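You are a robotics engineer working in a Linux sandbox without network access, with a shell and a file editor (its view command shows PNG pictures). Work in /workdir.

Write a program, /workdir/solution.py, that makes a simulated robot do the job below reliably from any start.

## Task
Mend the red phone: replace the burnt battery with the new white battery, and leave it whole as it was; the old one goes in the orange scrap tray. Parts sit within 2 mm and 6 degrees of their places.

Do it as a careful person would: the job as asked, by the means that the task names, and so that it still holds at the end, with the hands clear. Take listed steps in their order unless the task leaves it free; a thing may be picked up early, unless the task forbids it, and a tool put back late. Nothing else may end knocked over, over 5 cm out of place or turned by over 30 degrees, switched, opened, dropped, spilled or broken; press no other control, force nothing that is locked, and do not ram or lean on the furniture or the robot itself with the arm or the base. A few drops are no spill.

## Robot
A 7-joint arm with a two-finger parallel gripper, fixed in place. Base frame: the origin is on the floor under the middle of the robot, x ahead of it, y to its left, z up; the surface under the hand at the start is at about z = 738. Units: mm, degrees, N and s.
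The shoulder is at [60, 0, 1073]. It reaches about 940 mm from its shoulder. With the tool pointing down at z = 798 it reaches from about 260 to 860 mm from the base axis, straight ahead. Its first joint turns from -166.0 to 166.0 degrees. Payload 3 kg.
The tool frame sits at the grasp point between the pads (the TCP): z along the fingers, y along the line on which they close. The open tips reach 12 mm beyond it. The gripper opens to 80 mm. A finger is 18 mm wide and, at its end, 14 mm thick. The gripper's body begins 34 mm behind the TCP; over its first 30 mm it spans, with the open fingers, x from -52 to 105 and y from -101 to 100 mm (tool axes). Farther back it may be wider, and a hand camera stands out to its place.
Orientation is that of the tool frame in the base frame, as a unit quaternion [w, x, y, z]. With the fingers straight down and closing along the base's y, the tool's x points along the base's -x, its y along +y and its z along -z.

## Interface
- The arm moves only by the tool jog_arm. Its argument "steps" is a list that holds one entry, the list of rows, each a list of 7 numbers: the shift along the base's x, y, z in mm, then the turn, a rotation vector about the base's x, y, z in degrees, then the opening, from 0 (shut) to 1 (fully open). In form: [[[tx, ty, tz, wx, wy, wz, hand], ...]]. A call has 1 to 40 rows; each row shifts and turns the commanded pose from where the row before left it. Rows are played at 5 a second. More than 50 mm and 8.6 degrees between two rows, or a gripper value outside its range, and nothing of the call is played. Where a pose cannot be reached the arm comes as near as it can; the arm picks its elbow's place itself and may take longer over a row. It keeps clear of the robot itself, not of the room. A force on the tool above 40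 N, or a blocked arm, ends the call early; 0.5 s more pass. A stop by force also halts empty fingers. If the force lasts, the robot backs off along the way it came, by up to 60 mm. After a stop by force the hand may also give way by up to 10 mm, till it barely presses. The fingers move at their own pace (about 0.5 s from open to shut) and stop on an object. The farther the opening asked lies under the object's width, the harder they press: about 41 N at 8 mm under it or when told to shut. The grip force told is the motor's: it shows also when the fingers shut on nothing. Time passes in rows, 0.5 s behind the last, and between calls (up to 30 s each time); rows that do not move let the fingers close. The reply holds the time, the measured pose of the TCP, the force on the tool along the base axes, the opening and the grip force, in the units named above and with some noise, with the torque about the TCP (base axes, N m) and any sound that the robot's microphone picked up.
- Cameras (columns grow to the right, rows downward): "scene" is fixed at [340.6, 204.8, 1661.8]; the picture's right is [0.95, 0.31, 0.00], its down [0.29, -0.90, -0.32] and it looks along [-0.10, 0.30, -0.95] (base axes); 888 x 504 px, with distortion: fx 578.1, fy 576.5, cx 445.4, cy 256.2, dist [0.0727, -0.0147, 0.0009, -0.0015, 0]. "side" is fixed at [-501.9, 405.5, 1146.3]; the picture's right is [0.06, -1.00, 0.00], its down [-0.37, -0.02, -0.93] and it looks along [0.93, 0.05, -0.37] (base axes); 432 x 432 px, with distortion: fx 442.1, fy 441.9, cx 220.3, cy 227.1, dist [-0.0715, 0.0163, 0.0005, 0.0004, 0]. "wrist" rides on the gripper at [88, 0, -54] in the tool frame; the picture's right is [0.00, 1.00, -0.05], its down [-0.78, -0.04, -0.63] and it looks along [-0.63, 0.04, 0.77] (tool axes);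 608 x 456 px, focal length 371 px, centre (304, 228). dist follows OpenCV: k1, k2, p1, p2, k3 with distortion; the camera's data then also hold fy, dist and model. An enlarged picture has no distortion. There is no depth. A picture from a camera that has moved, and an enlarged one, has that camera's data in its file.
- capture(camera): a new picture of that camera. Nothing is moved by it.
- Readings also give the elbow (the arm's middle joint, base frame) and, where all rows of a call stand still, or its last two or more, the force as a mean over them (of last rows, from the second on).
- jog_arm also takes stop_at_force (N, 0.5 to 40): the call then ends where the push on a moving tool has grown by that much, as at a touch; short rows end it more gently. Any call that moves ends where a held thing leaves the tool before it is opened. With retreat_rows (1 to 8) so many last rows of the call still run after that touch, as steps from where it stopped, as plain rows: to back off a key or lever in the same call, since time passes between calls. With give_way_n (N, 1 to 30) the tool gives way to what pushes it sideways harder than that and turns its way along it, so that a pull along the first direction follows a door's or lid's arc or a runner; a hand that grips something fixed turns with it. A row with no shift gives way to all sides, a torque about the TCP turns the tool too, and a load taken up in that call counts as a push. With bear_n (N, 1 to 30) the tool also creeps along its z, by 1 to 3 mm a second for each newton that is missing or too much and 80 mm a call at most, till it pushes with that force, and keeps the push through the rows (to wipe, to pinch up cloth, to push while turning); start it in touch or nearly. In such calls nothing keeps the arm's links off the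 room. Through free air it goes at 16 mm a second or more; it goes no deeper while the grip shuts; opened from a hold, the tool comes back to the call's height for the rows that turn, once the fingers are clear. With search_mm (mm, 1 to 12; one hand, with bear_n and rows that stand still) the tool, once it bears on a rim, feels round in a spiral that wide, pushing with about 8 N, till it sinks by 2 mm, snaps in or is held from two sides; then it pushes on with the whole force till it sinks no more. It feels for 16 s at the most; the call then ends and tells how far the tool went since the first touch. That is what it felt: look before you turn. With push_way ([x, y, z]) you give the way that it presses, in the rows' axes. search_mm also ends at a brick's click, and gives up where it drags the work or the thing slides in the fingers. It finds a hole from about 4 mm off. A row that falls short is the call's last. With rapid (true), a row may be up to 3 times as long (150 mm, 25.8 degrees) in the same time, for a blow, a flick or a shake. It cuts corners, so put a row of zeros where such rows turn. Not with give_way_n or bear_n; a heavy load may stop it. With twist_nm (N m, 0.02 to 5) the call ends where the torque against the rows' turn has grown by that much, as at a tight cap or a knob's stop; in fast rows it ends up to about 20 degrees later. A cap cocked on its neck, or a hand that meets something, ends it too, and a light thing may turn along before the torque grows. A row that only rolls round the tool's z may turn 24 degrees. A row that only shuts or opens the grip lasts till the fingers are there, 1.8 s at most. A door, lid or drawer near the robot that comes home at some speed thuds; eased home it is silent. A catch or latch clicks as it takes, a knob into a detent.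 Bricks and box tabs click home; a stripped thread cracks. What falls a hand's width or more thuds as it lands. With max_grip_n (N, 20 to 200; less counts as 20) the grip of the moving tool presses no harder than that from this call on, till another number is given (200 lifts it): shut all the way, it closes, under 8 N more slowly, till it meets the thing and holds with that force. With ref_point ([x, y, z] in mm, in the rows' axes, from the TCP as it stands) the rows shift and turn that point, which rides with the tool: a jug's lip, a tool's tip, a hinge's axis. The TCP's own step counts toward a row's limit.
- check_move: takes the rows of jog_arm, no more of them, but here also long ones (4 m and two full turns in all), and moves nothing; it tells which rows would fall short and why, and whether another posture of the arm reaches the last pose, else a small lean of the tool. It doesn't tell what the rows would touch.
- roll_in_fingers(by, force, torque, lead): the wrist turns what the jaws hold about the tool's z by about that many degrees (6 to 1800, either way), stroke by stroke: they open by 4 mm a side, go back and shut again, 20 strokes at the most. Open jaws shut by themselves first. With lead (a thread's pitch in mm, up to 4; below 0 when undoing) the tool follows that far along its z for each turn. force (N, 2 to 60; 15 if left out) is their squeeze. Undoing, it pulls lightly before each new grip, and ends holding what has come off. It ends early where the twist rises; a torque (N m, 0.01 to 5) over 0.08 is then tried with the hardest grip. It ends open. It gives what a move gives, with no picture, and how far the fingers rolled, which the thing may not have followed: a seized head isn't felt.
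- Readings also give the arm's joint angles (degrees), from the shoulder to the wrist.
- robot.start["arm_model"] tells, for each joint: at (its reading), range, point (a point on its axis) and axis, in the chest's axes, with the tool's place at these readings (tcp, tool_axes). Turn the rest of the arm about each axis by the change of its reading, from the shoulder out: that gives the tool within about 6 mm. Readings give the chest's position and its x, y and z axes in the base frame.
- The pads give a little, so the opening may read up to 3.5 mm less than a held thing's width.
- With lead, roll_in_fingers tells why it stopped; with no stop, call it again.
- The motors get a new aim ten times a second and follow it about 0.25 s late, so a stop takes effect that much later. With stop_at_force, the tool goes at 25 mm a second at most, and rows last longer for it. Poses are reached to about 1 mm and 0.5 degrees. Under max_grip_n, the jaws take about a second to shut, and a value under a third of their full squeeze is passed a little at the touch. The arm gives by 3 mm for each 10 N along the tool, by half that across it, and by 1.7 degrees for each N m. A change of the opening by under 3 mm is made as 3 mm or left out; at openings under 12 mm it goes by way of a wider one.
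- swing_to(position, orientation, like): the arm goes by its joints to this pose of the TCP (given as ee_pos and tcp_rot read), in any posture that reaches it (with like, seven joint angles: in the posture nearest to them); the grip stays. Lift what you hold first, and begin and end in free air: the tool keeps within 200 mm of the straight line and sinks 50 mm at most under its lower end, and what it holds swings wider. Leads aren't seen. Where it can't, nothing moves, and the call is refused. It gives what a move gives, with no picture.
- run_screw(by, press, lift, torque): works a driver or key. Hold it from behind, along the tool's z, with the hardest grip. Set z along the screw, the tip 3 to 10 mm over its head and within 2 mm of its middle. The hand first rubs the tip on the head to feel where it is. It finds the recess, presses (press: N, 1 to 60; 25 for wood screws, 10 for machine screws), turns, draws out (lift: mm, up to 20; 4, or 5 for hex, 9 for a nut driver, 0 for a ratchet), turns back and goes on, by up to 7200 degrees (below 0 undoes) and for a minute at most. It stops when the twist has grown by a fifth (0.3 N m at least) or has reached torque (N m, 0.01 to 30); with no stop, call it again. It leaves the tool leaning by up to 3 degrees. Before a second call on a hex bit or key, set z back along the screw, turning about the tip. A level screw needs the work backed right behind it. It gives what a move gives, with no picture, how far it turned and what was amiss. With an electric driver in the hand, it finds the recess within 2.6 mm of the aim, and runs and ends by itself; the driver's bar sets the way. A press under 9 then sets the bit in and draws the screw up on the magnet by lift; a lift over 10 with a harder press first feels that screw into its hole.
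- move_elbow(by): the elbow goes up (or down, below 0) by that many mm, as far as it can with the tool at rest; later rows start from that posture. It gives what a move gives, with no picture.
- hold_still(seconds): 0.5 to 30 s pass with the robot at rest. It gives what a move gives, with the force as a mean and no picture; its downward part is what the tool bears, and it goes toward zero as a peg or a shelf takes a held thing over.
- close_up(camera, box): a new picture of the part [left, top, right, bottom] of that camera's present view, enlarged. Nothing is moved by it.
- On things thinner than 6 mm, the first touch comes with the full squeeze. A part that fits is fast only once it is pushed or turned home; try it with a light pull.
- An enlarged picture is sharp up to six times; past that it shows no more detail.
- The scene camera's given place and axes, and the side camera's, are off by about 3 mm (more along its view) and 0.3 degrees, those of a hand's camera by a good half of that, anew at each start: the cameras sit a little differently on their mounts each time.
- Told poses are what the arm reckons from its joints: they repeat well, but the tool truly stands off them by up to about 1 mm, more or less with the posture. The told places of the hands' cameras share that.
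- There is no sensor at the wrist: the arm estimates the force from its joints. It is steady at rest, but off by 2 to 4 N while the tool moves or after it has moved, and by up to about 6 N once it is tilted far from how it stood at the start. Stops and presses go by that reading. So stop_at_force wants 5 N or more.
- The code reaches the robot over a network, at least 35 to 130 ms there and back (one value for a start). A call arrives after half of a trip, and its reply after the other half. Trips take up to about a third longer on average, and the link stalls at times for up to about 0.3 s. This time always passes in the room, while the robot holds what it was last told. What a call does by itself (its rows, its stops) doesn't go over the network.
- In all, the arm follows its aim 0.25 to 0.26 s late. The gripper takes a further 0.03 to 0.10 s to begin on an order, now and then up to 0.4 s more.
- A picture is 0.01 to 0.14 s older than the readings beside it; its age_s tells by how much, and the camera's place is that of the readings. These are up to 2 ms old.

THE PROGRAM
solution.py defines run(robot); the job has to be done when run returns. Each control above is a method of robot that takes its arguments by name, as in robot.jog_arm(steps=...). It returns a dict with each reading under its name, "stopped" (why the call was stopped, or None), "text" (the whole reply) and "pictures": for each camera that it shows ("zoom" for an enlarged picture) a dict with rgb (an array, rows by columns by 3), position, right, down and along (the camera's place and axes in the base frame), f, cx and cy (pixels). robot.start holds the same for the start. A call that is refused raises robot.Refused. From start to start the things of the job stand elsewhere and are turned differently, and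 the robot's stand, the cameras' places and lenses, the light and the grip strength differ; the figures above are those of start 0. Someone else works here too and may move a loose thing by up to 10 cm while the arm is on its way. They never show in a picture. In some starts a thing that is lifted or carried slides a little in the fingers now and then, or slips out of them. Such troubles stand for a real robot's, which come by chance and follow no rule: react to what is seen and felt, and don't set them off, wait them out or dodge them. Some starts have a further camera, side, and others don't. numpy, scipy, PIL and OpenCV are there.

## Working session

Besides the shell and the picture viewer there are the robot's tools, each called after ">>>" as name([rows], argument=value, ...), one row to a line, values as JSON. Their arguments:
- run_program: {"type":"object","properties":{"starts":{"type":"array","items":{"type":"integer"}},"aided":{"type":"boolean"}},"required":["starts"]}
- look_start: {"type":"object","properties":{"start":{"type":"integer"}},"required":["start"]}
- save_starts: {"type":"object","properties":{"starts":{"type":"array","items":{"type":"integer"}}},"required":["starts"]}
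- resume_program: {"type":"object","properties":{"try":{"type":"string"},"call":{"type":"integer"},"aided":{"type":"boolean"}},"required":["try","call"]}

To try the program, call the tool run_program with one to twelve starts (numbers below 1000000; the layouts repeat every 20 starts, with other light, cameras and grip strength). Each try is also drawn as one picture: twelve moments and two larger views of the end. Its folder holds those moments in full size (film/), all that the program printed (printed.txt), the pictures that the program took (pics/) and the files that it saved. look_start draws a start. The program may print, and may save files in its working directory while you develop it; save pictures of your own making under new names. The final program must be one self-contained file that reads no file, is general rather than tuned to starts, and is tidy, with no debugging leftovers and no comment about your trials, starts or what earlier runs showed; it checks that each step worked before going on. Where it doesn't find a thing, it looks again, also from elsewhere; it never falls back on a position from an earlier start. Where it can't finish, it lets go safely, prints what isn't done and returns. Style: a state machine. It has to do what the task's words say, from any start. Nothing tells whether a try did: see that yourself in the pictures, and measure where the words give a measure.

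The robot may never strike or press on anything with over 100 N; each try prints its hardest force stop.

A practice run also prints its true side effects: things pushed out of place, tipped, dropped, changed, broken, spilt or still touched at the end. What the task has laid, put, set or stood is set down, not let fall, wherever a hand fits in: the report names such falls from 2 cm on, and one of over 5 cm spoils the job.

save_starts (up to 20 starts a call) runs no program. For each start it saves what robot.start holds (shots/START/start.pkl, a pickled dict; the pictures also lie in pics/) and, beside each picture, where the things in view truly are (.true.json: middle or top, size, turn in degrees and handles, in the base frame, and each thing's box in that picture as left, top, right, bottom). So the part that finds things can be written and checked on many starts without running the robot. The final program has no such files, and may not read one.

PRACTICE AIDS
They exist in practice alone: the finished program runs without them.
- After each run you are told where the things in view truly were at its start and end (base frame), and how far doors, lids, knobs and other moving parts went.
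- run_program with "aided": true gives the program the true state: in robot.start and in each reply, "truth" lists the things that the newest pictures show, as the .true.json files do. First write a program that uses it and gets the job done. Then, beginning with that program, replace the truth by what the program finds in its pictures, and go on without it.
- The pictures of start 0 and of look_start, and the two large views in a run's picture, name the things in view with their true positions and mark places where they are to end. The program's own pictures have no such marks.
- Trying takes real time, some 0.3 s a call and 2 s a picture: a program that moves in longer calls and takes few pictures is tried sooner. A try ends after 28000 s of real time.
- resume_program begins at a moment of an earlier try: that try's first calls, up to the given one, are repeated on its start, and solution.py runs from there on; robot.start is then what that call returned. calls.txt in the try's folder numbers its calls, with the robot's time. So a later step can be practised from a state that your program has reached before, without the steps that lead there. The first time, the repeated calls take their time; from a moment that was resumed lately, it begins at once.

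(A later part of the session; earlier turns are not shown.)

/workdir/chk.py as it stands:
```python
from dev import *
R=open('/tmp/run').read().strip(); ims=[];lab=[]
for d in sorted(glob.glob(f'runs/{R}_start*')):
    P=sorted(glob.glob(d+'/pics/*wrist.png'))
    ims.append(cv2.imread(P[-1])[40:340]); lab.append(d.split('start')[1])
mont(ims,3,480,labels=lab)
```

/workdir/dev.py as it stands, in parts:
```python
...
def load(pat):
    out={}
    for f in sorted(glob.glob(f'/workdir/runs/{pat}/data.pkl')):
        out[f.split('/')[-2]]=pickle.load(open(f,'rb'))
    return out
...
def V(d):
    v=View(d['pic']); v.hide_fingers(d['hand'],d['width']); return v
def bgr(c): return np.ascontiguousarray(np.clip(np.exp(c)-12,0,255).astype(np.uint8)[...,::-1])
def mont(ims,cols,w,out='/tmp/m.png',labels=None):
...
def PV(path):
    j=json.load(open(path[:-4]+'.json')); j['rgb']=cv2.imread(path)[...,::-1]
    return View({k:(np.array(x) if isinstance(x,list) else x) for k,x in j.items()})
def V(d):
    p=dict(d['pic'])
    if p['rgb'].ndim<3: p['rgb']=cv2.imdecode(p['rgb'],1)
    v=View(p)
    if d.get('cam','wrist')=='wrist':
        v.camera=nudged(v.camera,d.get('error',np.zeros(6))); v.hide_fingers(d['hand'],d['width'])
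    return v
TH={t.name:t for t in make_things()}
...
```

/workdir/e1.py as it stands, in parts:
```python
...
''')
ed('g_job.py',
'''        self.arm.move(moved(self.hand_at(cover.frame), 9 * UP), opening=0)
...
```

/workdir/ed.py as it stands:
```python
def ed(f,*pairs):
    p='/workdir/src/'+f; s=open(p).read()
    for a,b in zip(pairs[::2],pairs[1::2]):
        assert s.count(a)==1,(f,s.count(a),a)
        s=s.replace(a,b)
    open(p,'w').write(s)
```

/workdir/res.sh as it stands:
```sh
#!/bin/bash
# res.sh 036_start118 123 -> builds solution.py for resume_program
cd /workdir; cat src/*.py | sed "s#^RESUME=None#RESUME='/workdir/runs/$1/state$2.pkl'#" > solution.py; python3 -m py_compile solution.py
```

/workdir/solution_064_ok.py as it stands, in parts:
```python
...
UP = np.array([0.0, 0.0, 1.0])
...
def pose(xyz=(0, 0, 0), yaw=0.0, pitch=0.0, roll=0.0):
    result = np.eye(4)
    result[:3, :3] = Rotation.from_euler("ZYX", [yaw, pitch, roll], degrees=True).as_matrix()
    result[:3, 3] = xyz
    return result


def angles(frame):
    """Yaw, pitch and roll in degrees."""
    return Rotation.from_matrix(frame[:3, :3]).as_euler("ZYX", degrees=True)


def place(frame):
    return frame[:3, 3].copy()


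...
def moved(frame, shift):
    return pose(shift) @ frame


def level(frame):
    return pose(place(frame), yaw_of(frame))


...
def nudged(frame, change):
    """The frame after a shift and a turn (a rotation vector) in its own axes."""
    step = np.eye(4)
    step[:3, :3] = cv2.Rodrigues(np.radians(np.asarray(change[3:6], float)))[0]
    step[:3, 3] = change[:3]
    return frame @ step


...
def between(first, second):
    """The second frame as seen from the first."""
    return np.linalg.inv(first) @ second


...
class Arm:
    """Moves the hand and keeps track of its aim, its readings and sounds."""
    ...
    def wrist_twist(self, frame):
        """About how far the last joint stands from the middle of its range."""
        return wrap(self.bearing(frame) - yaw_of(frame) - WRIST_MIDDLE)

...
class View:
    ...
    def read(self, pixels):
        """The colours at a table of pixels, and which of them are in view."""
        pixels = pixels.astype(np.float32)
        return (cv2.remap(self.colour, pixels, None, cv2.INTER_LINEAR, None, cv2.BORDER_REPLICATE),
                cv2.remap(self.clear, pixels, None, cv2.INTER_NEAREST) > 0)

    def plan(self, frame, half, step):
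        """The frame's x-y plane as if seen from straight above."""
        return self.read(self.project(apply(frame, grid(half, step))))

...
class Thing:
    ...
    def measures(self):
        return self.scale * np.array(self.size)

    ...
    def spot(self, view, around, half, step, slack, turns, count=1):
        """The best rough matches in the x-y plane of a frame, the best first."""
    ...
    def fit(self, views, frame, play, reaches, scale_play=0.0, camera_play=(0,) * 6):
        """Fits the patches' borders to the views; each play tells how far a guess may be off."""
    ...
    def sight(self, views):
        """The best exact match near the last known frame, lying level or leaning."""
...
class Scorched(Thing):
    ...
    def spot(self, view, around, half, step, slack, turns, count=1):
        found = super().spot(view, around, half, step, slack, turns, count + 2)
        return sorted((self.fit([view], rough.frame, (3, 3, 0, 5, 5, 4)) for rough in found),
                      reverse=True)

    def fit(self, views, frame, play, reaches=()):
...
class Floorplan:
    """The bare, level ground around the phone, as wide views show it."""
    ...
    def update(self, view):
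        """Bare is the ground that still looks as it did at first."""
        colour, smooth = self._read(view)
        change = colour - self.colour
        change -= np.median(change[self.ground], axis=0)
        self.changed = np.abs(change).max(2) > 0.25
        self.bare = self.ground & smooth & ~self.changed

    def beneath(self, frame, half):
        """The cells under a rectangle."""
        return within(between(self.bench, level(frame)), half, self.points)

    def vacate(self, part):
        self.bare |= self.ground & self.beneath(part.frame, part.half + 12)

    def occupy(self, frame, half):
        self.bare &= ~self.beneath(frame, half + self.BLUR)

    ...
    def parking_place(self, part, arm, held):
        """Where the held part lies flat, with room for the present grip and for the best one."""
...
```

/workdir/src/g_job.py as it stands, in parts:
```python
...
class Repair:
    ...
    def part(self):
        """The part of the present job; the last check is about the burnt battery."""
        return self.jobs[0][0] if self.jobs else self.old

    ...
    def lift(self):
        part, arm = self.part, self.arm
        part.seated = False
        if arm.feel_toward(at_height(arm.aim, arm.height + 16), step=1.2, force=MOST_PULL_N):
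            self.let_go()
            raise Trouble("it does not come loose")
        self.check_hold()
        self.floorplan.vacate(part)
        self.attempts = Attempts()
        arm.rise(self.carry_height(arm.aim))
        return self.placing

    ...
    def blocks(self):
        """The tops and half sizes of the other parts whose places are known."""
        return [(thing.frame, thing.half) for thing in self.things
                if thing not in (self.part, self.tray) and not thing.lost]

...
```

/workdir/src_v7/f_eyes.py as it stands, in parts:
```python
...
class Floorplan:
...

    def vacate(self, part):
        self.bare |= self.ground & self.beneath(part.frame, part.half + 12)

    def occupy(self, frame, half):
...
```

>>> run_program(starts=[229], aided=true)

```text
start 229: the program ran to its end; ended at 467 s after 276 calls; force stops 0; side effects: none; picture: runs/065_start229/film.png
truly, at the start (base frame, mm): white battery middle [132.0, 714.0, 751.0], turned 125.0 degrees; red back cover middle [296.0, 638.0, 768.0], turned -44.0 degrees; scrap top [434.0, 524.0, 742.0], turned -37.0 degrees
truly, at the end (base frame, mm): white battery middle [298.0, 636.0, 766.0], turned -44.0 degrees; red back cover middle [296.0, 638.0, 768.0], turned -44.0 degrees; burnt battery middle [437.0, 527.0, 744.0], turned -82.0 degrees; scrap top [434.0, 524.0, 742.0], turned -37.0 degrees; orange scrap tray middle [434.0, 524.0, 753.0], turned -37.0 degrees; green parts mat middle [169.0, 768.0, 743.0], turned -31.0 degrees; leaflet middle [500.0, 824.0, 869.0], turned -43.0 degrees
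left 0
```

```bash
cd /workdir && cp solution_064_ok.py solution.py; grep -n "TROUBLE" runs/065_start229/log.txt; cat > /tmp/a.py <<'E'
exec(open('dev.py').read())
d='runs/064_start229/pics/'
D=load('065_start229')['065_start229']; e=D[10]
def P(n):
    v=PV(d+n+'_wrist.png'); v.camera=nudged(v.camera,e['error']); return v
cover,inner=TH['red back cover'],TH['black inner cover']
cover.scale=inner.scale=e['things']['red back cover'][2]; bench=e['bench']
class A: 
    shoulder=pose((60,0,1073)); width=47.6*cover.scale
    bearing=Arm.bearing; wrist_twist=Arm.wrist_twist
arm=A()
fp=Floorplan(P('023'),bench); ims=[]
for wide,a,b in (('088','095','097'),('126','128','130'),('155','158','160'),('187','189','191')):
    v2=P(wide)
    r=cover.spot(v2,moved(bench,UP*cover.measures[2]),(300,200),2,4,range(0,360,4))[0]
    cover.frame=cover.fit([v2],r.frame,(5,5,0,0,0,5),(5,3,2)).frame
    inner.frame=inner.spot(v2,moved(bench,UP*(10+inner.measures[2])),(300,200),2,4,range(0,360,4))[0].frame
    print(wide,'wide',place(between(bench,inner.frame)),'cover',place(between(bench,cover.frame)))
    m=inner.sight([P(a),P(b)]); inner.frame=m.frame; print('   close',round(m.score,2),place(between(bench,inner.frame)),angles(inner.frame))
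    for fix in (0,1):
        fp.update(v2); fp.vacate(inner)
        if fix: fp.occupy(cover.frame,cover.half)
        print('   freed cells under red cover',(fp.bare&fp.beneath(cover.frame,cover.half)).sum())
        held=pose((0,0,6),0 if abs(arm.wrist_twist(inner.frame))<90 else 180); arm.aim=level(inner.frame)@np.linalg.inv(held)
        im=bgr(v2.plan(bench,fp.HALF,fp.STEP)[0]); im[fp.bare]=im[fp.bare]//2+100
        b=fp.beneath(inner.frame,inner.half); im[b&~ndimage.binary_erosion(b)]=(0,255,255)
        try:
            f=fp.parking_place(inner,arm,held); b=fp.beneath(f,inner.half); im[b&~ndimage.binary_erosion(b)]=(255,0,0)
            print('   overlap',(b&fp.beneath(cover.frame,cover.half)).sum(),place(between(bench,f)))
        except Trouble as x: print(x)
        ims.append(im[:200,140:])
mont(ims,4,450)
E
python3 -c "exec(open('/tmp/a.py').read())"
```

```text
088 wide [154.  -82.   17.7] cover [  39.1 -123.7   11. ]
   close 0.96 [ 166.4 -109.1    8.3] [-70.8   0.1   0.3]
   freed cells under red cover 48
   overlap 11 [ 156.  -115.5    7.7]
   freed cells under red cover 0
   overlap 0 [ 183.  -136.5    7.7]
126 wide [ 154.  -114.    17.7] cover [  38.6 -123.4   11. ]
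   close 0.95 [ 156.7 -114.    14.3] [-73.8  -0.1 -13.4]
   freed cells under red cover 138
   overlap 31 [ 151.5 -115.5    7.7]
   freed cells under red cover 0
   overlap 0 [ 181.5 -111.     7.7]
155 wide [ 150.  -114.    17.7] cover [  38.2 -123.3   11. ]
   close 0.93 [ 152.3 -113.6   14.6] [-72.9  -0.1 -13.7]
   freed cells under red cover 180
   overlap 32 [ 153.  -117.     7.7]
   freed cells under red cover 0
   overlap 0 [ 183.  -111.     7.7]
187 wide [ 148.  -112.    17.7] cover [  38.3 -122.9   11. ]
   close 0.95 [ 149.8 -112.2   14.1] [-74.4  -0.  -13.4]
   freed cells under red cover 181
   overlap 26 [ 153.  -115.5    7.7]
   freed cells under red cover 0
   overlap 0 [ 180.  -109.5    7.7]
```

View /tmp/m.png

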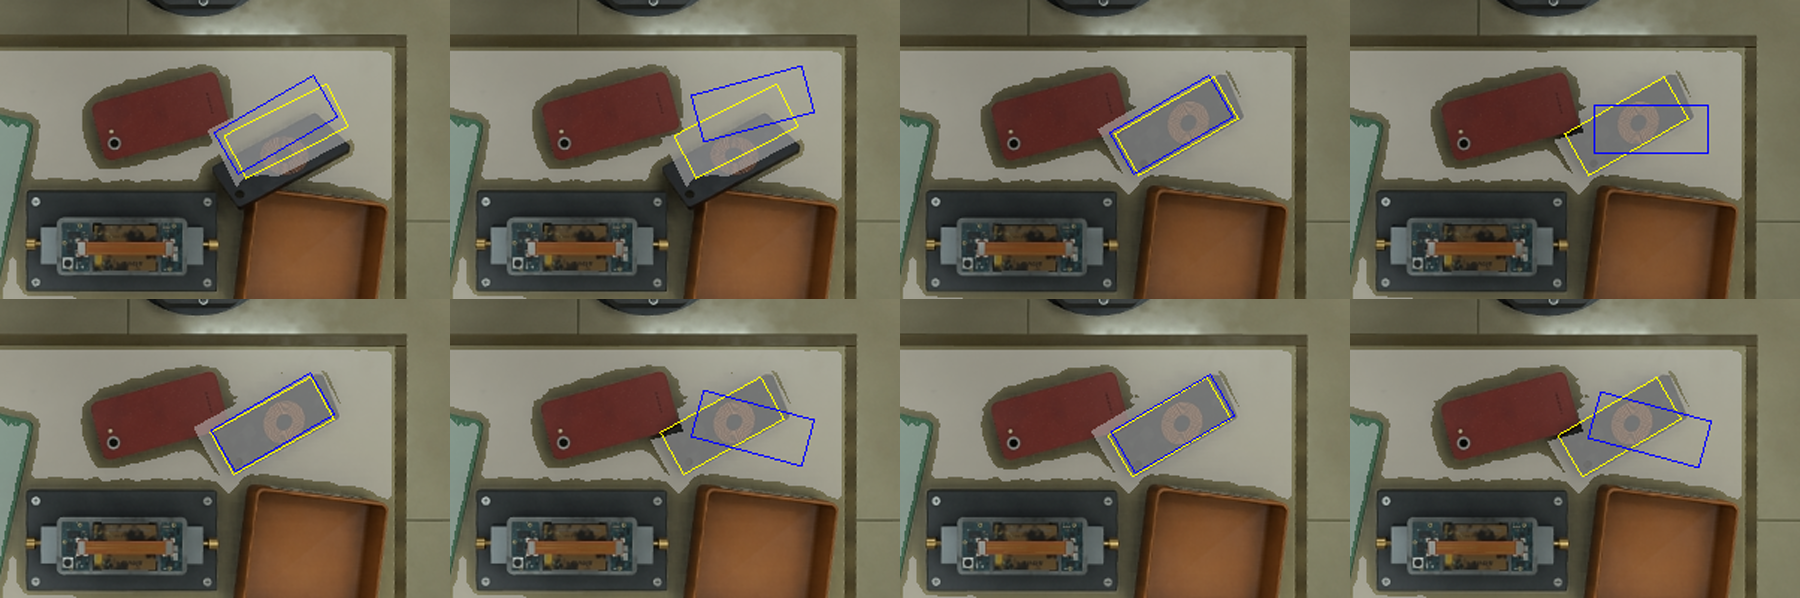

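```bash
cd /workdir && cat > /tmp/a.py <<'E'
exec(open('ed.py').read())
ed('f_eyes.py','''    def vacate(self, part):
        self.bare |= self.ground & self.beneath(part.frame, part.half + 12)
''','''    def vacate(self, part, others):
        """Frees the place of the part and its shadow, but not that of the other rectangles."""
        freed = self.ground & self.beneath(part.frame, part.half + 12)
        for frame, half in others:
            freed &= ~self.beneath(frame, half + self.BLUR)
        self.bare |= freed
''')
ed('g_job.py','self.floorplan.vacate(part)','self.floorplan.vacate(part, self.blocks())')
E
python3 -c "exec(open('/tmp/a.py').read())"; diff -r src src_v7; ls -d runs/06*; ls runs/060*; grep -n "^RESUME" runs/060*/solution.py runs/063*/solution.py; sed -n 60,72p runs/064_start229/calls.txt; sed -n 1,140p runs/065_start229/log.txt | cut -c1-140 | tail -60
```

```text
diff -r src/f_eyes.py src_v7/f_eyes.py
75,80c75,76
<     def vacate(self, part, others):
<         """Frees the place of the part and its shadow, but not that of the other rectangles."""
<         freed = self.ground & self.beneath(part.frame, part.half + 12)
<         for frame, half in others:
<             freed &= ~self.beneath(frame, half + self.BLUR)
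<         self.bare |= freed
---
>     def vacate(self, part):
>         self.bare |= self.ground & self.beneath(part.frame, part.half + 12)
diff -r src/g_job.py src_v7/g_job.py
234c234
<         self.floorplan.vacate(part, self.blocks())
---
>         self.floorplan.vacate(part)
runs/060_start197
runs/061_start141
runs/062_start208
runs/062_start209
runs/062_start210
runs/062_start211
runs/062_start212
runs/062_start213
runs/062_start214
runs/062_start215
runs/062_start216
runs/062_start217
runs/062_start218
runs/062_start219
runs/063_start218
runs/064_start220
runs/064_start221
runs/064_start222
runs/064_start223
runs/064_start224
runs/064_start225
runs/064_start226
runs/064_start227
runs/064_start228
runs/064_start229
runs/064_start230
runs/064_start231
runs/065_start229
calls.txt
data.pkl
film
film.png
log.txt
pics
printed.txt
solution.py
runs/060_start197/solution.py:1547:RESUME='/workdir/runs/057_start197/state114.pkl'
runs/063_start218/solution.py:1547:RESUME=None
60 112.6 s jog_arm
61 112.7 s capture
62 114.7 s jog_arm
63 117.1 s jog_arm
64 119.7 s jog_arm
65 120.8 s jog_arm
66 122.0 s jog_arm
67 123.2 s jog_arm
68 126.5 s jog_arm
69 126.6 s capture
70 130.0 s jog_arm
71 130.0 s capture
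72 133.7 s jog_arm
lift black inner cover
   56 107.4  [ 0.1 -0.4  8.5][-180.   -0.    0.] F [ 0.8 -0.5 -1.5] w 48.6 28.5 J47,20,-54 pop  
   57 PIC 13 T[-0.8 -0.3 13.8][-0.  0.  0.] tilt 0 
   check_hold [ 0.5 -0.   5.8][180.   -0.1   0.1] True 0.9s
   58 109.5  [-0.3 -0.1 14.6][-180.    -0.    -0.1] F [ 0.3 -0.5 -1. ] w 48.6 29.0 J46,20,-54   
park black inner cover
   59 111.9  [-0.3 -0.6 13.8][149.1  -0.1   0.1] F [ 0.7  0.1 -0.4] w 48.6 28.9 J45,14,-26   
   60 114.5  [ 195.7 -118.7   14.2][149.1  -0.1   0.1] F [ 0.3  0.2 -1.2] w 48.6 28.5 J24,15,-40   
   61 116.1  [ 195.6 -118.7   14.1][165.1   0.    0. ] F [ 1.3  0.5 -0.6] w 48.6 28.5 J25,18,-53   
   62 PIC 14 T[ 195.1 -118.4   19.8][-15.   0.   0.] tilt 0 
   check_hold [-0.1  0.1  5.9][179.9  -0.1   0. ] True 0.7s
   63 118.0  [ 195.1 -118.3   13.8][165.1   0.1   0.1] F [ 1.1  0.2 -1. ] w 48.6 29.1 J25,18,-53   
   64 122.8  [ 195.  -117.9  -32.9][165.1   0.    0. ] F [1.  0.5 0.1] w 48.6 28.9 J32,13,-51  stopped in row 21: touch; the commanded pose 
   65 124.0  [ 195.  -117.7  -33. ][165.1   0.    0. ] F [0.2 0.  2.6] w 48.6 28.2 J32,13,-51   
   lay black inner cover 1.1 0.0s
   66 125.2  [ 195.1 -117.8  -33. ][165.1   0.    0. ] F [ 1.1  0.5 -0.3] w 48.6 29.0 J32,13,-51   
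   67 126.3  [ 195.1 -117.7  -33. ][165.1   0.    0. ] F [ 1.   0.3 -0.1] w 57.5 0.0 J32,13,-51   
   68 127.9  [ 194.9 -118.2  -20.4][165.1  -0.1   0.1] F [ 0.6  0.6 -1.8] w 57.5 0.1 J30,14,-52   
begin_job orange ribbon link
   69 129.9  [ 195.5 -118.9   31.4][165.1   0.1   0.1] F [ 0.3  0.5 -1.3] w 57.5 0.0 J22,19,-55   
   70 133.6  [  2.8 -52.9 276.7][83.1 23.1 -1.9] F [ 0.7  0.2 -1.2] w 79.6 0.0 J32,16,32   
   71 PIC 15 T[ 2.  -0.4 -3.2][-0.  0.  0.] tilt 0 
   spot_tray [180.   14.   -5.9][7.4 0.  0. ] s 0.97 lost False T[177.7  13.4  -4.2][7. 0. 0.] tilt 0 0.2s
locate orange ribbon link
   72 137.1  [ 3.5 -0.4 36.7][23.3 -0.  -0.1] F [-0.4  0.5  0.9] w 79.6 0.0 J41,1,90   
   73 PIC 16 T[ 2.  -0.4 -3.2][-0.  0.  0.] tilt 0 
   fit link 0.91 [ 2.8  0.1 -3.4][-0.  0.  0.] s 1.037 0.0s
feel_seat orange ribbon link
   74 138.9  [43.9 -0.2 36.6][ 0.1  0.1 -0. ] F [ 1.   0.4 -0.2] w 18.4 0.1 J39,-4,108   
   75 143.0  [44.1  0.2 -3.1][ 0.2  0.1 -0. ] F [ 0.1 -0.1  2.1] w 0.0 28.3 J44,-3,107  stopped in row 18: touch; the commanded pose now l 
   76 144.2  [44.   0.3 -3.2][ 0.2  0.1 -0. ] F [-0.2 -0.4  4.5] w 0.0 29.1 J44,-3,107   
   77 145.4  [44.2  0.1  0.9][ 0.2  0.1 -0. ] F [ 0.4 -0.1 -0.2] w 0.0 28.4 J43,-3,107   
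grip orange ribbon link
   78 146.7  [44.2  0.1  1. ][ 0.2  0.1 -0. ] F [ 0.5 -0.1  0. ] w 16.0 0.1 J43,-3,107   
   79 147.9  [43.  -0.3  1. ][ 0.2  0.1 -0. ] F [ 0.9 -0.2  0.1] w 16.0 0.1 J43,-3,108   
   80 149.1  [43.  -0.3  1.1][ 0.2  0.1 -0. ] F [ 1.  -0.2  0.1] w 16.0 0.0 J43,-3,108   
   81 150.3  [44.1  0.2  1. ][ 0.2  0.1 -0. ] F [ 0.2 -0.1  0.4] w 16.0 0.0 J43,-3,107   
   82 151.5  [44.1  0.2  1. ][ 0.2  0.1 -0. ] F [ 0.3 -0.2  0.1] w 16.0 0.0 J43,-3,107   
   83 154.8  [43.5  0.2 -5.6][ 0.2  0.1 -0. ] F [ 1.2 -0.2  2.5] w 16.0 0.1 J44,-3,108  stopped in row 14: touch; the commanded pose now l 
   84 155.9  [43.5  0.2 -5.3][ 0.2  0.1 -0. ] F [1.1 0.1 1.9] w 12.9 17.1 J44,-3,107   
   85 156.9  [43.5  0.2 -5.3][ 0.2  0.1 -0. ] F [1.2 0.1 1.7] w 12.6 36.7 J44,-3,107   
lift orange ribbon link
   86 160.2  [43.6  0.5 11.4][ 0. -0. -0.] F [ 0.5  0.1 -1.6] w 12.6 37.1 J42,-4,108 pop  
   87 PIC 17 T[ 2.  -0.4 14.8][-0.  0.  0.] tilt 1 
   check_hold [-40.9   0.    3.1][-0.   1.2  0.2] True 0.6s
   88 162.1  [43.6  0.3 13.4][ 0. -0. -0.] F [ 0.5  0.1 -2. ] w 12.6 36.3 J42,-4,108   
park orange ribbon link
   89 163.8  [42.8 10.2 13. ][14.3 -1.4 -0.5] F [-0.3  0.9 -0.8] w 12.6 37.1 J43,-2,96   
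   90 165.8  [-90.9 -23.4  13.4][14.2 -1.4 -0.5] F [ 2.1 -0.5 -0.9] w 12.6 36.7 J48,-1,108   
   91 169.6  [-151.     2.5   13.4][119.8  -1.3  -0.3] F [0.  0.3 1.1] w 12.6 36.7 J59,18,14   
   92 PIC 18 T[-131.5  -33.4   14.8][120.   0.   0.] tilt 0 
   check_hold [-40.9   0.    3.2][-0.1  1.3 -0.1] True 0.8s
   93 171.6  [-151.1    2.5   13.3][120.3  -1.3  -0.2] F [-0.1  0.5  0.7] w 12.6 37.2 J59,18,13   
   94 176.5  [-151.5    2.1  -30.2][120.3  -1.2  -0.2] F [0.2 0.2 2.1] w 12.6 36.8 J64,18,14  stopped in row 22: touch; the commanded pose n
   95 177.6  [-151.5    2.2  -30.3][120.3  -1.2  -0.1] F [-1.1  0.7  5. ] w 12.6 36.4 J64,18,13   
   lay orange ribbon link 0.7 0.0s
   96 178.8  [-151.4    2.1  -30.3][120.3  -1.3  -0.2] F [0.2 0.2 2.2] w 12.6 37.1 J64,18,14   
   97 180.0  [-150.5    2.5  -30.4][120.3  -1.4   0.2] F [-0.2  1.   0.3] w 22.4 0.1 J64,18,13   
   98 181.3  [-150.5    2.7  -21.2][120.3  -1.4   0.2] F [ 0.5  0.7 -1.7] w 22.4 0.1 J63,18,13   
begin_job burnt battery
```

>>> save_starts(starts=[229])

```text
shots/229: start.pkl, pics/000_scene.true.json, pics/000_wrist.true.json, pics/000_side.true.json
```

```bash
cd /workdir
cat > /tmp/a.py <<'E'
exec(open('dev.py').read())
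D=load('065_start229')['065_start229']; e=D[14]
start=pickle.load(open('shots/229/start.pkl','rb'))
names=dict(cover='red back cover',inner='black inner cover',link='orange ribbon link',old='burnt battery',new='white battery',tray='orange scrap tray')
th={k:dict(frame=e['things'][n][0],seat=e['things'][n][1],scale=e['things'][n][2],stand=None,seated=k in('link','old'),lost=k in('new','inner')) for k,n in names.items()}
first=[d for d in D if d['state']=='begin_job'][0]
for n in (67,99):
    pickle.dump(dict(start=start,th=th,fs=None,jobs=[('inner','park'),('link','park'),('old','scrap'),('new','insert'),('link','insert'),('inner','insert'),('cover','insert')],bench=e['bench'],held=None,error=e['error'],aim=None,opening=57.0,first=vars(V(first))),open(f'runs/064_start229/state{n}.pkl','wb'))
E
python3 -c "exec(open('/tmp/a.py').read())" && ./res.sh 064_start229 99 && echo built
```

```text
built
```

>>> resume_program(try="064_start229", call=99)

```text
start 229: the program ran to its end; ended at 224 s after 25 calls; force stops 0; side effects: none; picture: runs/067_start229/film.png
truly, at the start (base frame, mm): white battery middle [132.0, 714.0, 751.0], turned 125.0 degrees; red back cover middle [296.0, 638.0, 768.0], turned -44.0 degrees; scrap top [434.0, 524.0, 742.0], turned -37.0 degrees
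truly, at the end (base frame, mm): white battery middle [132.0, 714.0, 751.0], turned 125.0 degrees; orange ribbon link middle [298.0, 636.0, 768.0], turned -44.0 degrees; black inner cover middle [350.0, 433.0, 742.0], turned -29.0 degrees; red back cover middle [238.0, 524.0, 743.0], turned -59.0 degrees; burnt battery middle [298.0, 636.0, 766.0], turned -44.0 degrees; scrap top [434.0, 524.0, 742.0], turned -37.0 degrees; orange scrap tray middle [434.0, 524.0, 753.0], turned -37.0 degrees; green parts mat middle [169.0, 768.0, 743.0], turned -31.0 degrees; leaflet middle [500.0, 824.0, 869.0], turned -43.0 degrees
left 7
```

```bash
cd /workdir && grep -v "^   [0-9]" runs/067_start229/log.txt | cut -c1-150; cat src/[a-y]*.py > solution.py && python3 -m py_compile solution.py && rm -rf src_v8 && cp -r src src_v8 && grep -nE "open\(|pickle|truth|DROPS|RESUME" solution.py; wc -l solution.py
```

```text
recover black inner cover
begin_job black inner cover
search black inner cover
   spot_tray [180.3  14.1  -5.8][7.3 0.  0. ] s 0.97 lost False  0.3s
   spot cover [0.96, 0.46] [ 154.  -114.   -18.1][-30.   0.   0.] 1.7s
locate black inner cover
   sight cover 0.92 [ 156.3 -113.7  -22.2][-29.7   0.2 -13.2] s 1.037 0.2s
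   wants_dragging False [ 156.3 -113.7  -22.2][150.3   0.    6.6] open 57.4 slant 2.8 depth 5.8 cost 46 0.0s
grip black inner cover
lift black inner cover
   check_hold [-0.7 -0.1  6.9][-179.9   -0.1   -5.9] True 0.9s
park black inner cover
   check_hold [-0.8  0.1  6.6][180.    0.   -2.9] True 0.7s
   lay black inner cover 0.5 0.0s
RESUMED JOB DONE
1546 solution.py
```

>>> run_program(starts=[232,233,234,235,236,237,238,239,240,241,242,243])

```text
start 232: the program ran to its end; ended at 462 s after 271 calls; force stops 0; side effects: none; picture: runs/068_start232/film.png
truly, at the start (base frame, mm): white battery middle [386.0, 460.0, 746.0], turned 109.0 degrees; red back cover middle [490.0, 305.0, 762.0], turned -85.0 degrees; scrap top [447.0, 108.0, 737.0], turned -64.0 degrees; orange scrap tray middle [447.0, 108.0, 748.0], turned -64.0 degrees
truly, at the end (base frame, mm): white battery middle [490.0, 303.0, 760.0], turned -85.0 degrees; red back cover middle [490.0, 305.0, 762.0], turned -85.0 degrees; burnt battery middle [449.0, 108.0, 740.0], turned -109.0 degrees; scrap top [447.0, 108.0, 737.0], turned -64.0 degrees; green parts mat middle [442.0, 471.0, 739.0], turned -82.0 degrees; orange scrap tray middle [447.0, 108.0, 748.0], turned -64.0 degrees; leaflet middle [788.0, 335.0, 858.0], turned -100.0 degrees
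The battery is replaced and the phone is whole.

start 233: the program ran to its end; ended at 466 s after 278 calls; force stops 0; side effects: none; picture: runs/068_start233/film.png
truly, at the start (base frame, mm): white battery middle [144.0, 590.0, 754.0], turned 120.0 degrees; red back cover middle [348.0, 558.0, 771.0], turned -41.0 degrees; scrap top [417.0, 401.0, 745.0], turned -56.0 degrees; orange scrap tray middle [417.0, 401.0, 756.0], turned -56.0 degrees; green parts mat middle [178.0, 649.0, 747.0], turned -32.0 degrees
truly, at the end (base frame, mm): white battery middle [351.0, 556.0, 770.0], turned -41.0 degrees; red back cover middle [348.0, 558.0, 771.0], turned -41.0 degrees; burnt battery middle [419.0, 401.0, 748.0], turned -12.0 degrees; scrap top [417.0, 401.0, 745.0], turned -56.0 degrees; orange scrap tray middle [417.0, 401.0, 756.0], turned -56.0 degrees; green parts mat middle [178.0, 649.0, 747.0], turned -32.0 degrees; leaflet middle [583.0, 761.0, 868.0], turned -43.0 degrees
The battery is replaced and the phone is whole.

start 234: the program ran to its end; ended at 495 s after 291 calls; force stops 0; side effects: none; picture: runs/068_start234/film.png
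truly, at the start (base frame, mm): white battery middle [75.0, 598.0, 754.0], turned -38.0 degrees; red back cover middle [283.0, 528.0, 770.0], turned -45.0 degrees; scrap top [426.0, 402.0, 745.0], turned -44.0 degrees; orange scrap tray middle [426.0, 402.0, 755.0], turned -44.0 degrees; leaflet middle [480.0, 736.0, 865.0], turned -46.0 degrees
truly, at the end (base frame, mm): white battery middle [285.0, 526.0, 768.0], turned -45.0 degrees; red back cover middle [283.0, 528.0, 770.0], turned -45.0 degrees; burnt battery middle [427.0, 401.0, 747.0], turned -88.0 degrees; scrap top [426.0, 402.0, 745.0], turned -44.0 degrees; green parts mat middle [122.0, 640.0, 746.0], turned -43.0 degrees; orange scrap tray middle [426.0, 402.0, 755.0], turned -44.0 degrees; leaflet middle [480.0, 736.0, 865.0], turned -46.0 degrees
The battery is replaced and the phone is whole.

start 235: the program ran to its end; ended at 554 s after 321 calls; force stops 0; side effects: none; picture: runs/068_start235/film.png
truly, at the start (base frame, mm): white battery middle [54.0, 667.0, 754.0], turned -49.0 degrees; red back cover middle [291.0, 565.0, 768.0], turned -46.0 degrees; scrap top [452.0, 478.0, 745.0], turned -34.0 degrees; orange scrap tray middle [452.0, 478.0, 755.0], turned -34.0 degrees; leaflet middle [536.0, 723.0, 872.0], turned -48.0 degrees
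truly, at the end (base frame, mm): white battery middle [293.0, 563.0, 767.0], turned -46.0 degrees; red back cover middle [291.0, 565.0, 768.0], turned -46.0 degrees; burnt battery middle [453.0, 478.0, 747.0], turned -78.0 degrees; scrap top [451.0, 478.0, 745.0], turned -34.0 degrees; orange scrap tray middle [451.0, 478.0, 755.0], turned -34.0 degrees; green parts mat middle [111.0, 703.0, 746.0], turned -59.0 degrees; leaflet middle [536.0, 723.0, 872.0], turned -48.0 degrees
black inner cover, insert: stopped in row 4: the held thing left the tool
black inner cover: it sits badly in the fingers
The battery is replaced and the phone is whole.

start 236: the program ran to its end; ended at 592 s after 347 calls; force stops 0; side effects: none; picture: runs/068_start236/film.png
truly, at the start (base frame, mm): white battery middle [70.0, 533.0, 750.0], turned -11.0 degrees; red back cover middle [238.0, 477.0, 765.0], turned -45.0 degrees; scrap top [281.0, 300.0, 741.0], turned -4.0 degrees; green parts mat middle [108.0, 590.0, 742.0], turned -32.0 degrees; orange scrap tray middle [281.0, 300.0, 753.0], turned -4.0 degrees
truly, at the end (base frame, mm): white battery middle [240.0, 475.0, 763.0], turned -45.0 degrees; red back cover middle [238.0, 477.0, 765.0], turned -45.0 degrees; burnt battery middle [278.0, 305.0, 743.0], turned -49.0 degrees; scrap top [281.0, 300.0, 741.0], turned -4.0 degrees; orange scrap tray middle [281.0, 300.0, 753.0], turned -4.0 degrees; green parts mat middle [108.0, 590.0, 742.0], turned -32.0 degrees; leaflet middle [437.0, 701.0, 868.0], turned -56.0 degrees
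white battery, insert: stopped in row 7: the held thing left the tool
white battery, grip: a finger landed on something
white battery, lift: stopped in row 4: the held thing left the tool
white battery: it is held by its ends
The battery is replaced and the phone is whole.

start 237: the program ran to its end; ended at 688 s after 350 calls; force stops 0; side effects: none; picture: runs/068_start237/film.png
truly, at the start (base frame, mm): white battery middle [43.0, 597.0, 750.0], turned 164.0 degrees; red back cover middle [264.0, 503.0, 765.0], turned -46.0 degrees; scrap top [376.0, 357.0, 741.0], turned -56.0 degrees; orange scrap tray middle [376.0, 357.0, 751.0], turned -56.0 degrees; leaflet middle [483.0, 663.0, 865.0], turned -48.0 degrees; green parts mat middle [85.0, 636.0, 742.0], turned -48.0 degrees
truly, at the end (base frame, mm): white battery middle [266.0, 501.0, 764.0], turned -46.0 degrees; red back cover middle [264.0, 503.0, 765.0], turned -46.0 degrees; burnt battery middle [377.0, 357.0, 743.0], turned -10.0 degrees; scrap top [376.0, 357.0, 741.0], turned -56.0 degrees; orange scrap tray middle [376.0, 357.0, 751.0], turned -56.0 degrees; green parts mat middle [85.0, 636.0, 742.0], turned -48.0 degrees; leaflet middle [483.0, 663.0, 865.0], turned -48.0 degrees
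burnt battery, scrap: stopped in row 4: the held thing left the tool
burnt battery, locate: it is not where it was
white battery, insert: stopped in row 21: the held thing left the tool
white battery, insert: stopped in row 6: the held thing left the tool
The battery is replaced and the phone is whole.

start 238: the program ran to its end; ended at 518 s after 296 calls; force stops 0; side effects: none; picture: runs/068_start238/film.png
truly, at the start (base frame, mm): white battery middle [218.0, 646.0, 752.0], turned 110.0 degrees; red back cover middle [397.0, 521.0, 768.0], turned -49.0 degrees; scrap top [543.0, 388.0, 743.0], turned -51.0 degrees; orange scrap tray middle [543.0, 388.0, 753.0], turned -51.0 degrees
truly, at the end (base frame, mm): white battery middle [399.0, 519.0, 767.0], turned -49.0 degrees; red back cover middle [397.0, 521.0, 768.0], turned -49.0 degrees; burnt battery middle [544.0, 388.0, 745.0], turned -6.0 degrees; scrap top [543.0, 392.0, 743.0], turned -51.0 degrees; orange scrap tray middle [543.0, 392.0, 753.0], turned -51.0 degrees; green parts mat middle [257.0, 699.0, 744.0], turned -39.0 degrees; leaflet middle [652.0, 679.0, 868.0], turned -41.0 degrees
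burnt battery, scrap: stopped in row 5: the held thing left the tool
The battery is replaced and the phone is whole.

start 239: the program ran to its end; ended at 512 s after 298 calls; force stops 0; side effects: none; picture: runs/068_start239/film.png
truly, at the start (base frame, mm): white battery middle [67.0, 584.0, 758.0], turned -13.0 degrees; red back cover middle [234.0, 539.0, 774.0], turned -38.0 degrees; scrap top [361.0, 416.0, 749.0], turned -41.0 degrees; green parts mat middle [87.0, 647.0, 750.0], turned -19.0 degrees; camera module middle [-116.0, 760.0, 758.0], turned -50.0 degrees; gold aerial block middle [-48.0, 784.0, 757.0], turned -50.0 degrees
truly, at the end (base frame, mm): white battery middle [236.0, 537.0, 773.0], turned -38.0 degrees; red back cover middle [234.0, 539.0, 774.0], turned -38.0 degrees; burnt battery middle [361.0, 415.0, 751.0], turned 4.0 degrees; scrap top [361.0, 416.0, 749.0], turned -41.0 degrees; green parts mat middle [87.0, 647.0, 750.0], turned -19.0 degrees; orange scrap tray middle [361.0, 416.0, 759.0], turned -41.0 degrees; leaflet middle [438.0, 722.0, 871.0], turned -38.0 degrees
The battery is replaced and the phone is whole.

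start 240: the program ran to its end; ended at 516 s after 301 calls; force stops 0; side effects: none; picture: runs/068_start240/film.png
truly, at the start (base frame, mm): white battery middle [88.0, 589.0, 751.0], turned 123.0 degrees; red back cover middle [272.0, 558.0, 766.0], turned -39.0 degrees; scrap top [388.0, 396.0, 742.0], turned -40.0 degrees; red buzzer motor middle [-62.0, 711.0, 752.0], turned -21.0 degrees; green parts mat middle [130.0, 639.0, 743.0], turned -40.0 degrees; white headphone jack middle [-135.0, 739.0, 752.0], turned -21.0 degrees
truly, at the end (base frame, mm): white battery middle [274.0, 556.0, 765.0], turned -39.0 degrees; red back cover middle [272.0, 558.0, 766.0], turned -39.0 degrees; burnt battery middle [389.0, 395.0, 744.0], turned 6.0 degrees; scrap top [388.0, 396.0, 742.0], turned -40.0 degrees; green parts mat middle [130.0, 639.0, 743.0], turned -40.0 degrees; orange scrap tray middle [388.0, 396.0, 752.0], turned -40.0 degrees; leaflet middle [472.0, 769.0, 867.0], turned -29.0 degrees
black inner cover, park: stopped in row 10: the held thing left the tool
The battery is replaced and the phone is whole.

start 241: the program ran to its end; ended at 514 s after 293 calls; force stops 0; side effects: none; picture: runs/068_start241/film.png
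truly, at the start (base frame, mm): white battery middle [55.0, 666.0, 752.0], turned -36.0 degrees; red back cover middle [245.0, 630.0, 767.0], turned -38.0 degrees; scrap top [389.0, 516.0, 742.0], turned -39.0 degrees; orange scrap tray middle [389.0, 516.0, 754.0], turned -39.0 degrees
truly, at the end (base frame, mm): white battery middle [247.0, 629.0, 766.0], turned -38.0 degrees; red back cover middle [245.0, 630.0, 767.0], turned -38.0 degrees; burnt battery middle [384.0, 516.0, 745.0], turned 6.0 degrees; scrap top [389.0, 516.0, 743.0], turned -39.0 degrees; green parts mat middle [78.0, 724.0, 744.0], turned -26.0 degrees; orange scrap tray middle [389.0, 516.0, 754.0], turned -39.0 degrees; leaflet middle [463.0, 856.0, 863.0], turned -42.0 degrees
black inner cover, locate: it is not where it was
The battery is replaced and the phone is whole.

start 242: the program ran to its end; ended at 462 s after 270 calls; force stops 0; side effects: none; picture: runs/068_start242/film.png
truly, at the start (base frame, mm): white battery middle [527.0, 360.0, 758.0], turned 69.0 degrees; red back cover middle [608.0, 164.0, 774.0], turned -90.0 degrees; scrap top [494.0, 36.0, 749.0], turned -87.0 degrees; orange scrap tray middle [494.0, 36.0, 760.0], turned -87.0 degrees; green parts mat middle [592.0, 348.0, 751.0], turned -100.0 degrees; leaflet middle [874.0, 141.0, 871.0], turned -87.0 degrees
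truly, at the end (base frame, mm): white battery middle [608.0, 161.0, 772.0], turned -90.0 degrees; red back cover middle [608.0, 164.0, 774.0], turned -90.0 degrees; burnt battery middle [494.0, 33.0, 751.0], turned -132.0 degrees; scrap top [494.0, 36.0, 749.0], turned -87.0 degrees; orange scrap tray middle [494.0, 36.0, 760.0], turned -87.0 degrees; green parts mat middle [592.0, 348.0, 751.0], turned -100.0 degrees; leaflet middle [874.0, 141.0, 871.0], turned -87.0 degrees
The battery is replaced and the phone is whole.

start 243: the program ran to its end; ended at 551 s after 306 calls; force stops 0; side effects: none; picture: runs/068_start243/film.png
truly, at the start (base frame, mm): white battery middle [130.0, 670.0, 758.0], turned -59.0 degrees; red back cover middle [327.0, 518.0, 774.0], turned -51.0 degrees; scrap top [458.0, 383.0, 749.0], turned -51.0 degrees
truly, at the end (base frame, mm): white battery middle [329.0, 516.0, 773.0], turned -51.0 degrees; red back cover middle [327.0, 518.0, 774.0], turned -51.0 degrees; burnt battery middle [459.0, 384.0, 752.0], turned -96.0 degrees; scrap top [458.0, 383.0, 749.0], turned -51.0 degrees; orange scrap tray middle [458.0, 383.0, 760.0], turned -51.0 degrees; green parts mat middle [183.0, 698.0, 750.0], turned -60.0 degrees; leaflet middle [551.0, 671.0, 872.0], turned -53.0 degrees
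black inner cover, insert: stopped in row 8: the held thing left the tool
The battery is replaced and the phone is whole.
```

```bash
cd /workdir && cp solution.py solution_068_ok.py; echo 068 >/tmp/run; python3 -c "exec(open('chk.py').read())"; cmp solution.py runs/068_start243/solution.py && echo same; grep -c "left the tool" runs/068_start*/printed.txt; grep -nE "#|\"\"\"" solution.py | grep -iE "trial|earlier|practice|debug|run [0-9]|start [0-9]"; python3 -m pyflakes solution.py 2>&1 | head; awk 'length>100' solution.py | wc -l
```

```text
same
runs/068_start232/printed.txt:0
runs/068_start233/printed.txt:0
runs/068_start234/printed.txt:0
runs/068_start235/printed.txt:1
runs/068_start236/printed.txt:2
runs/068_start237/printed.txt:3
runs/068_start238/printed.txt:1
runs/068_start239/printed.txt:0
runs/068_start240/printed.txt:1
runs/068_start241/printed.txt:0
runs/068_start242/printed.txt:0
runs/068_start243/printed.txt:1
python3.13: No module named pyflakes
0
```

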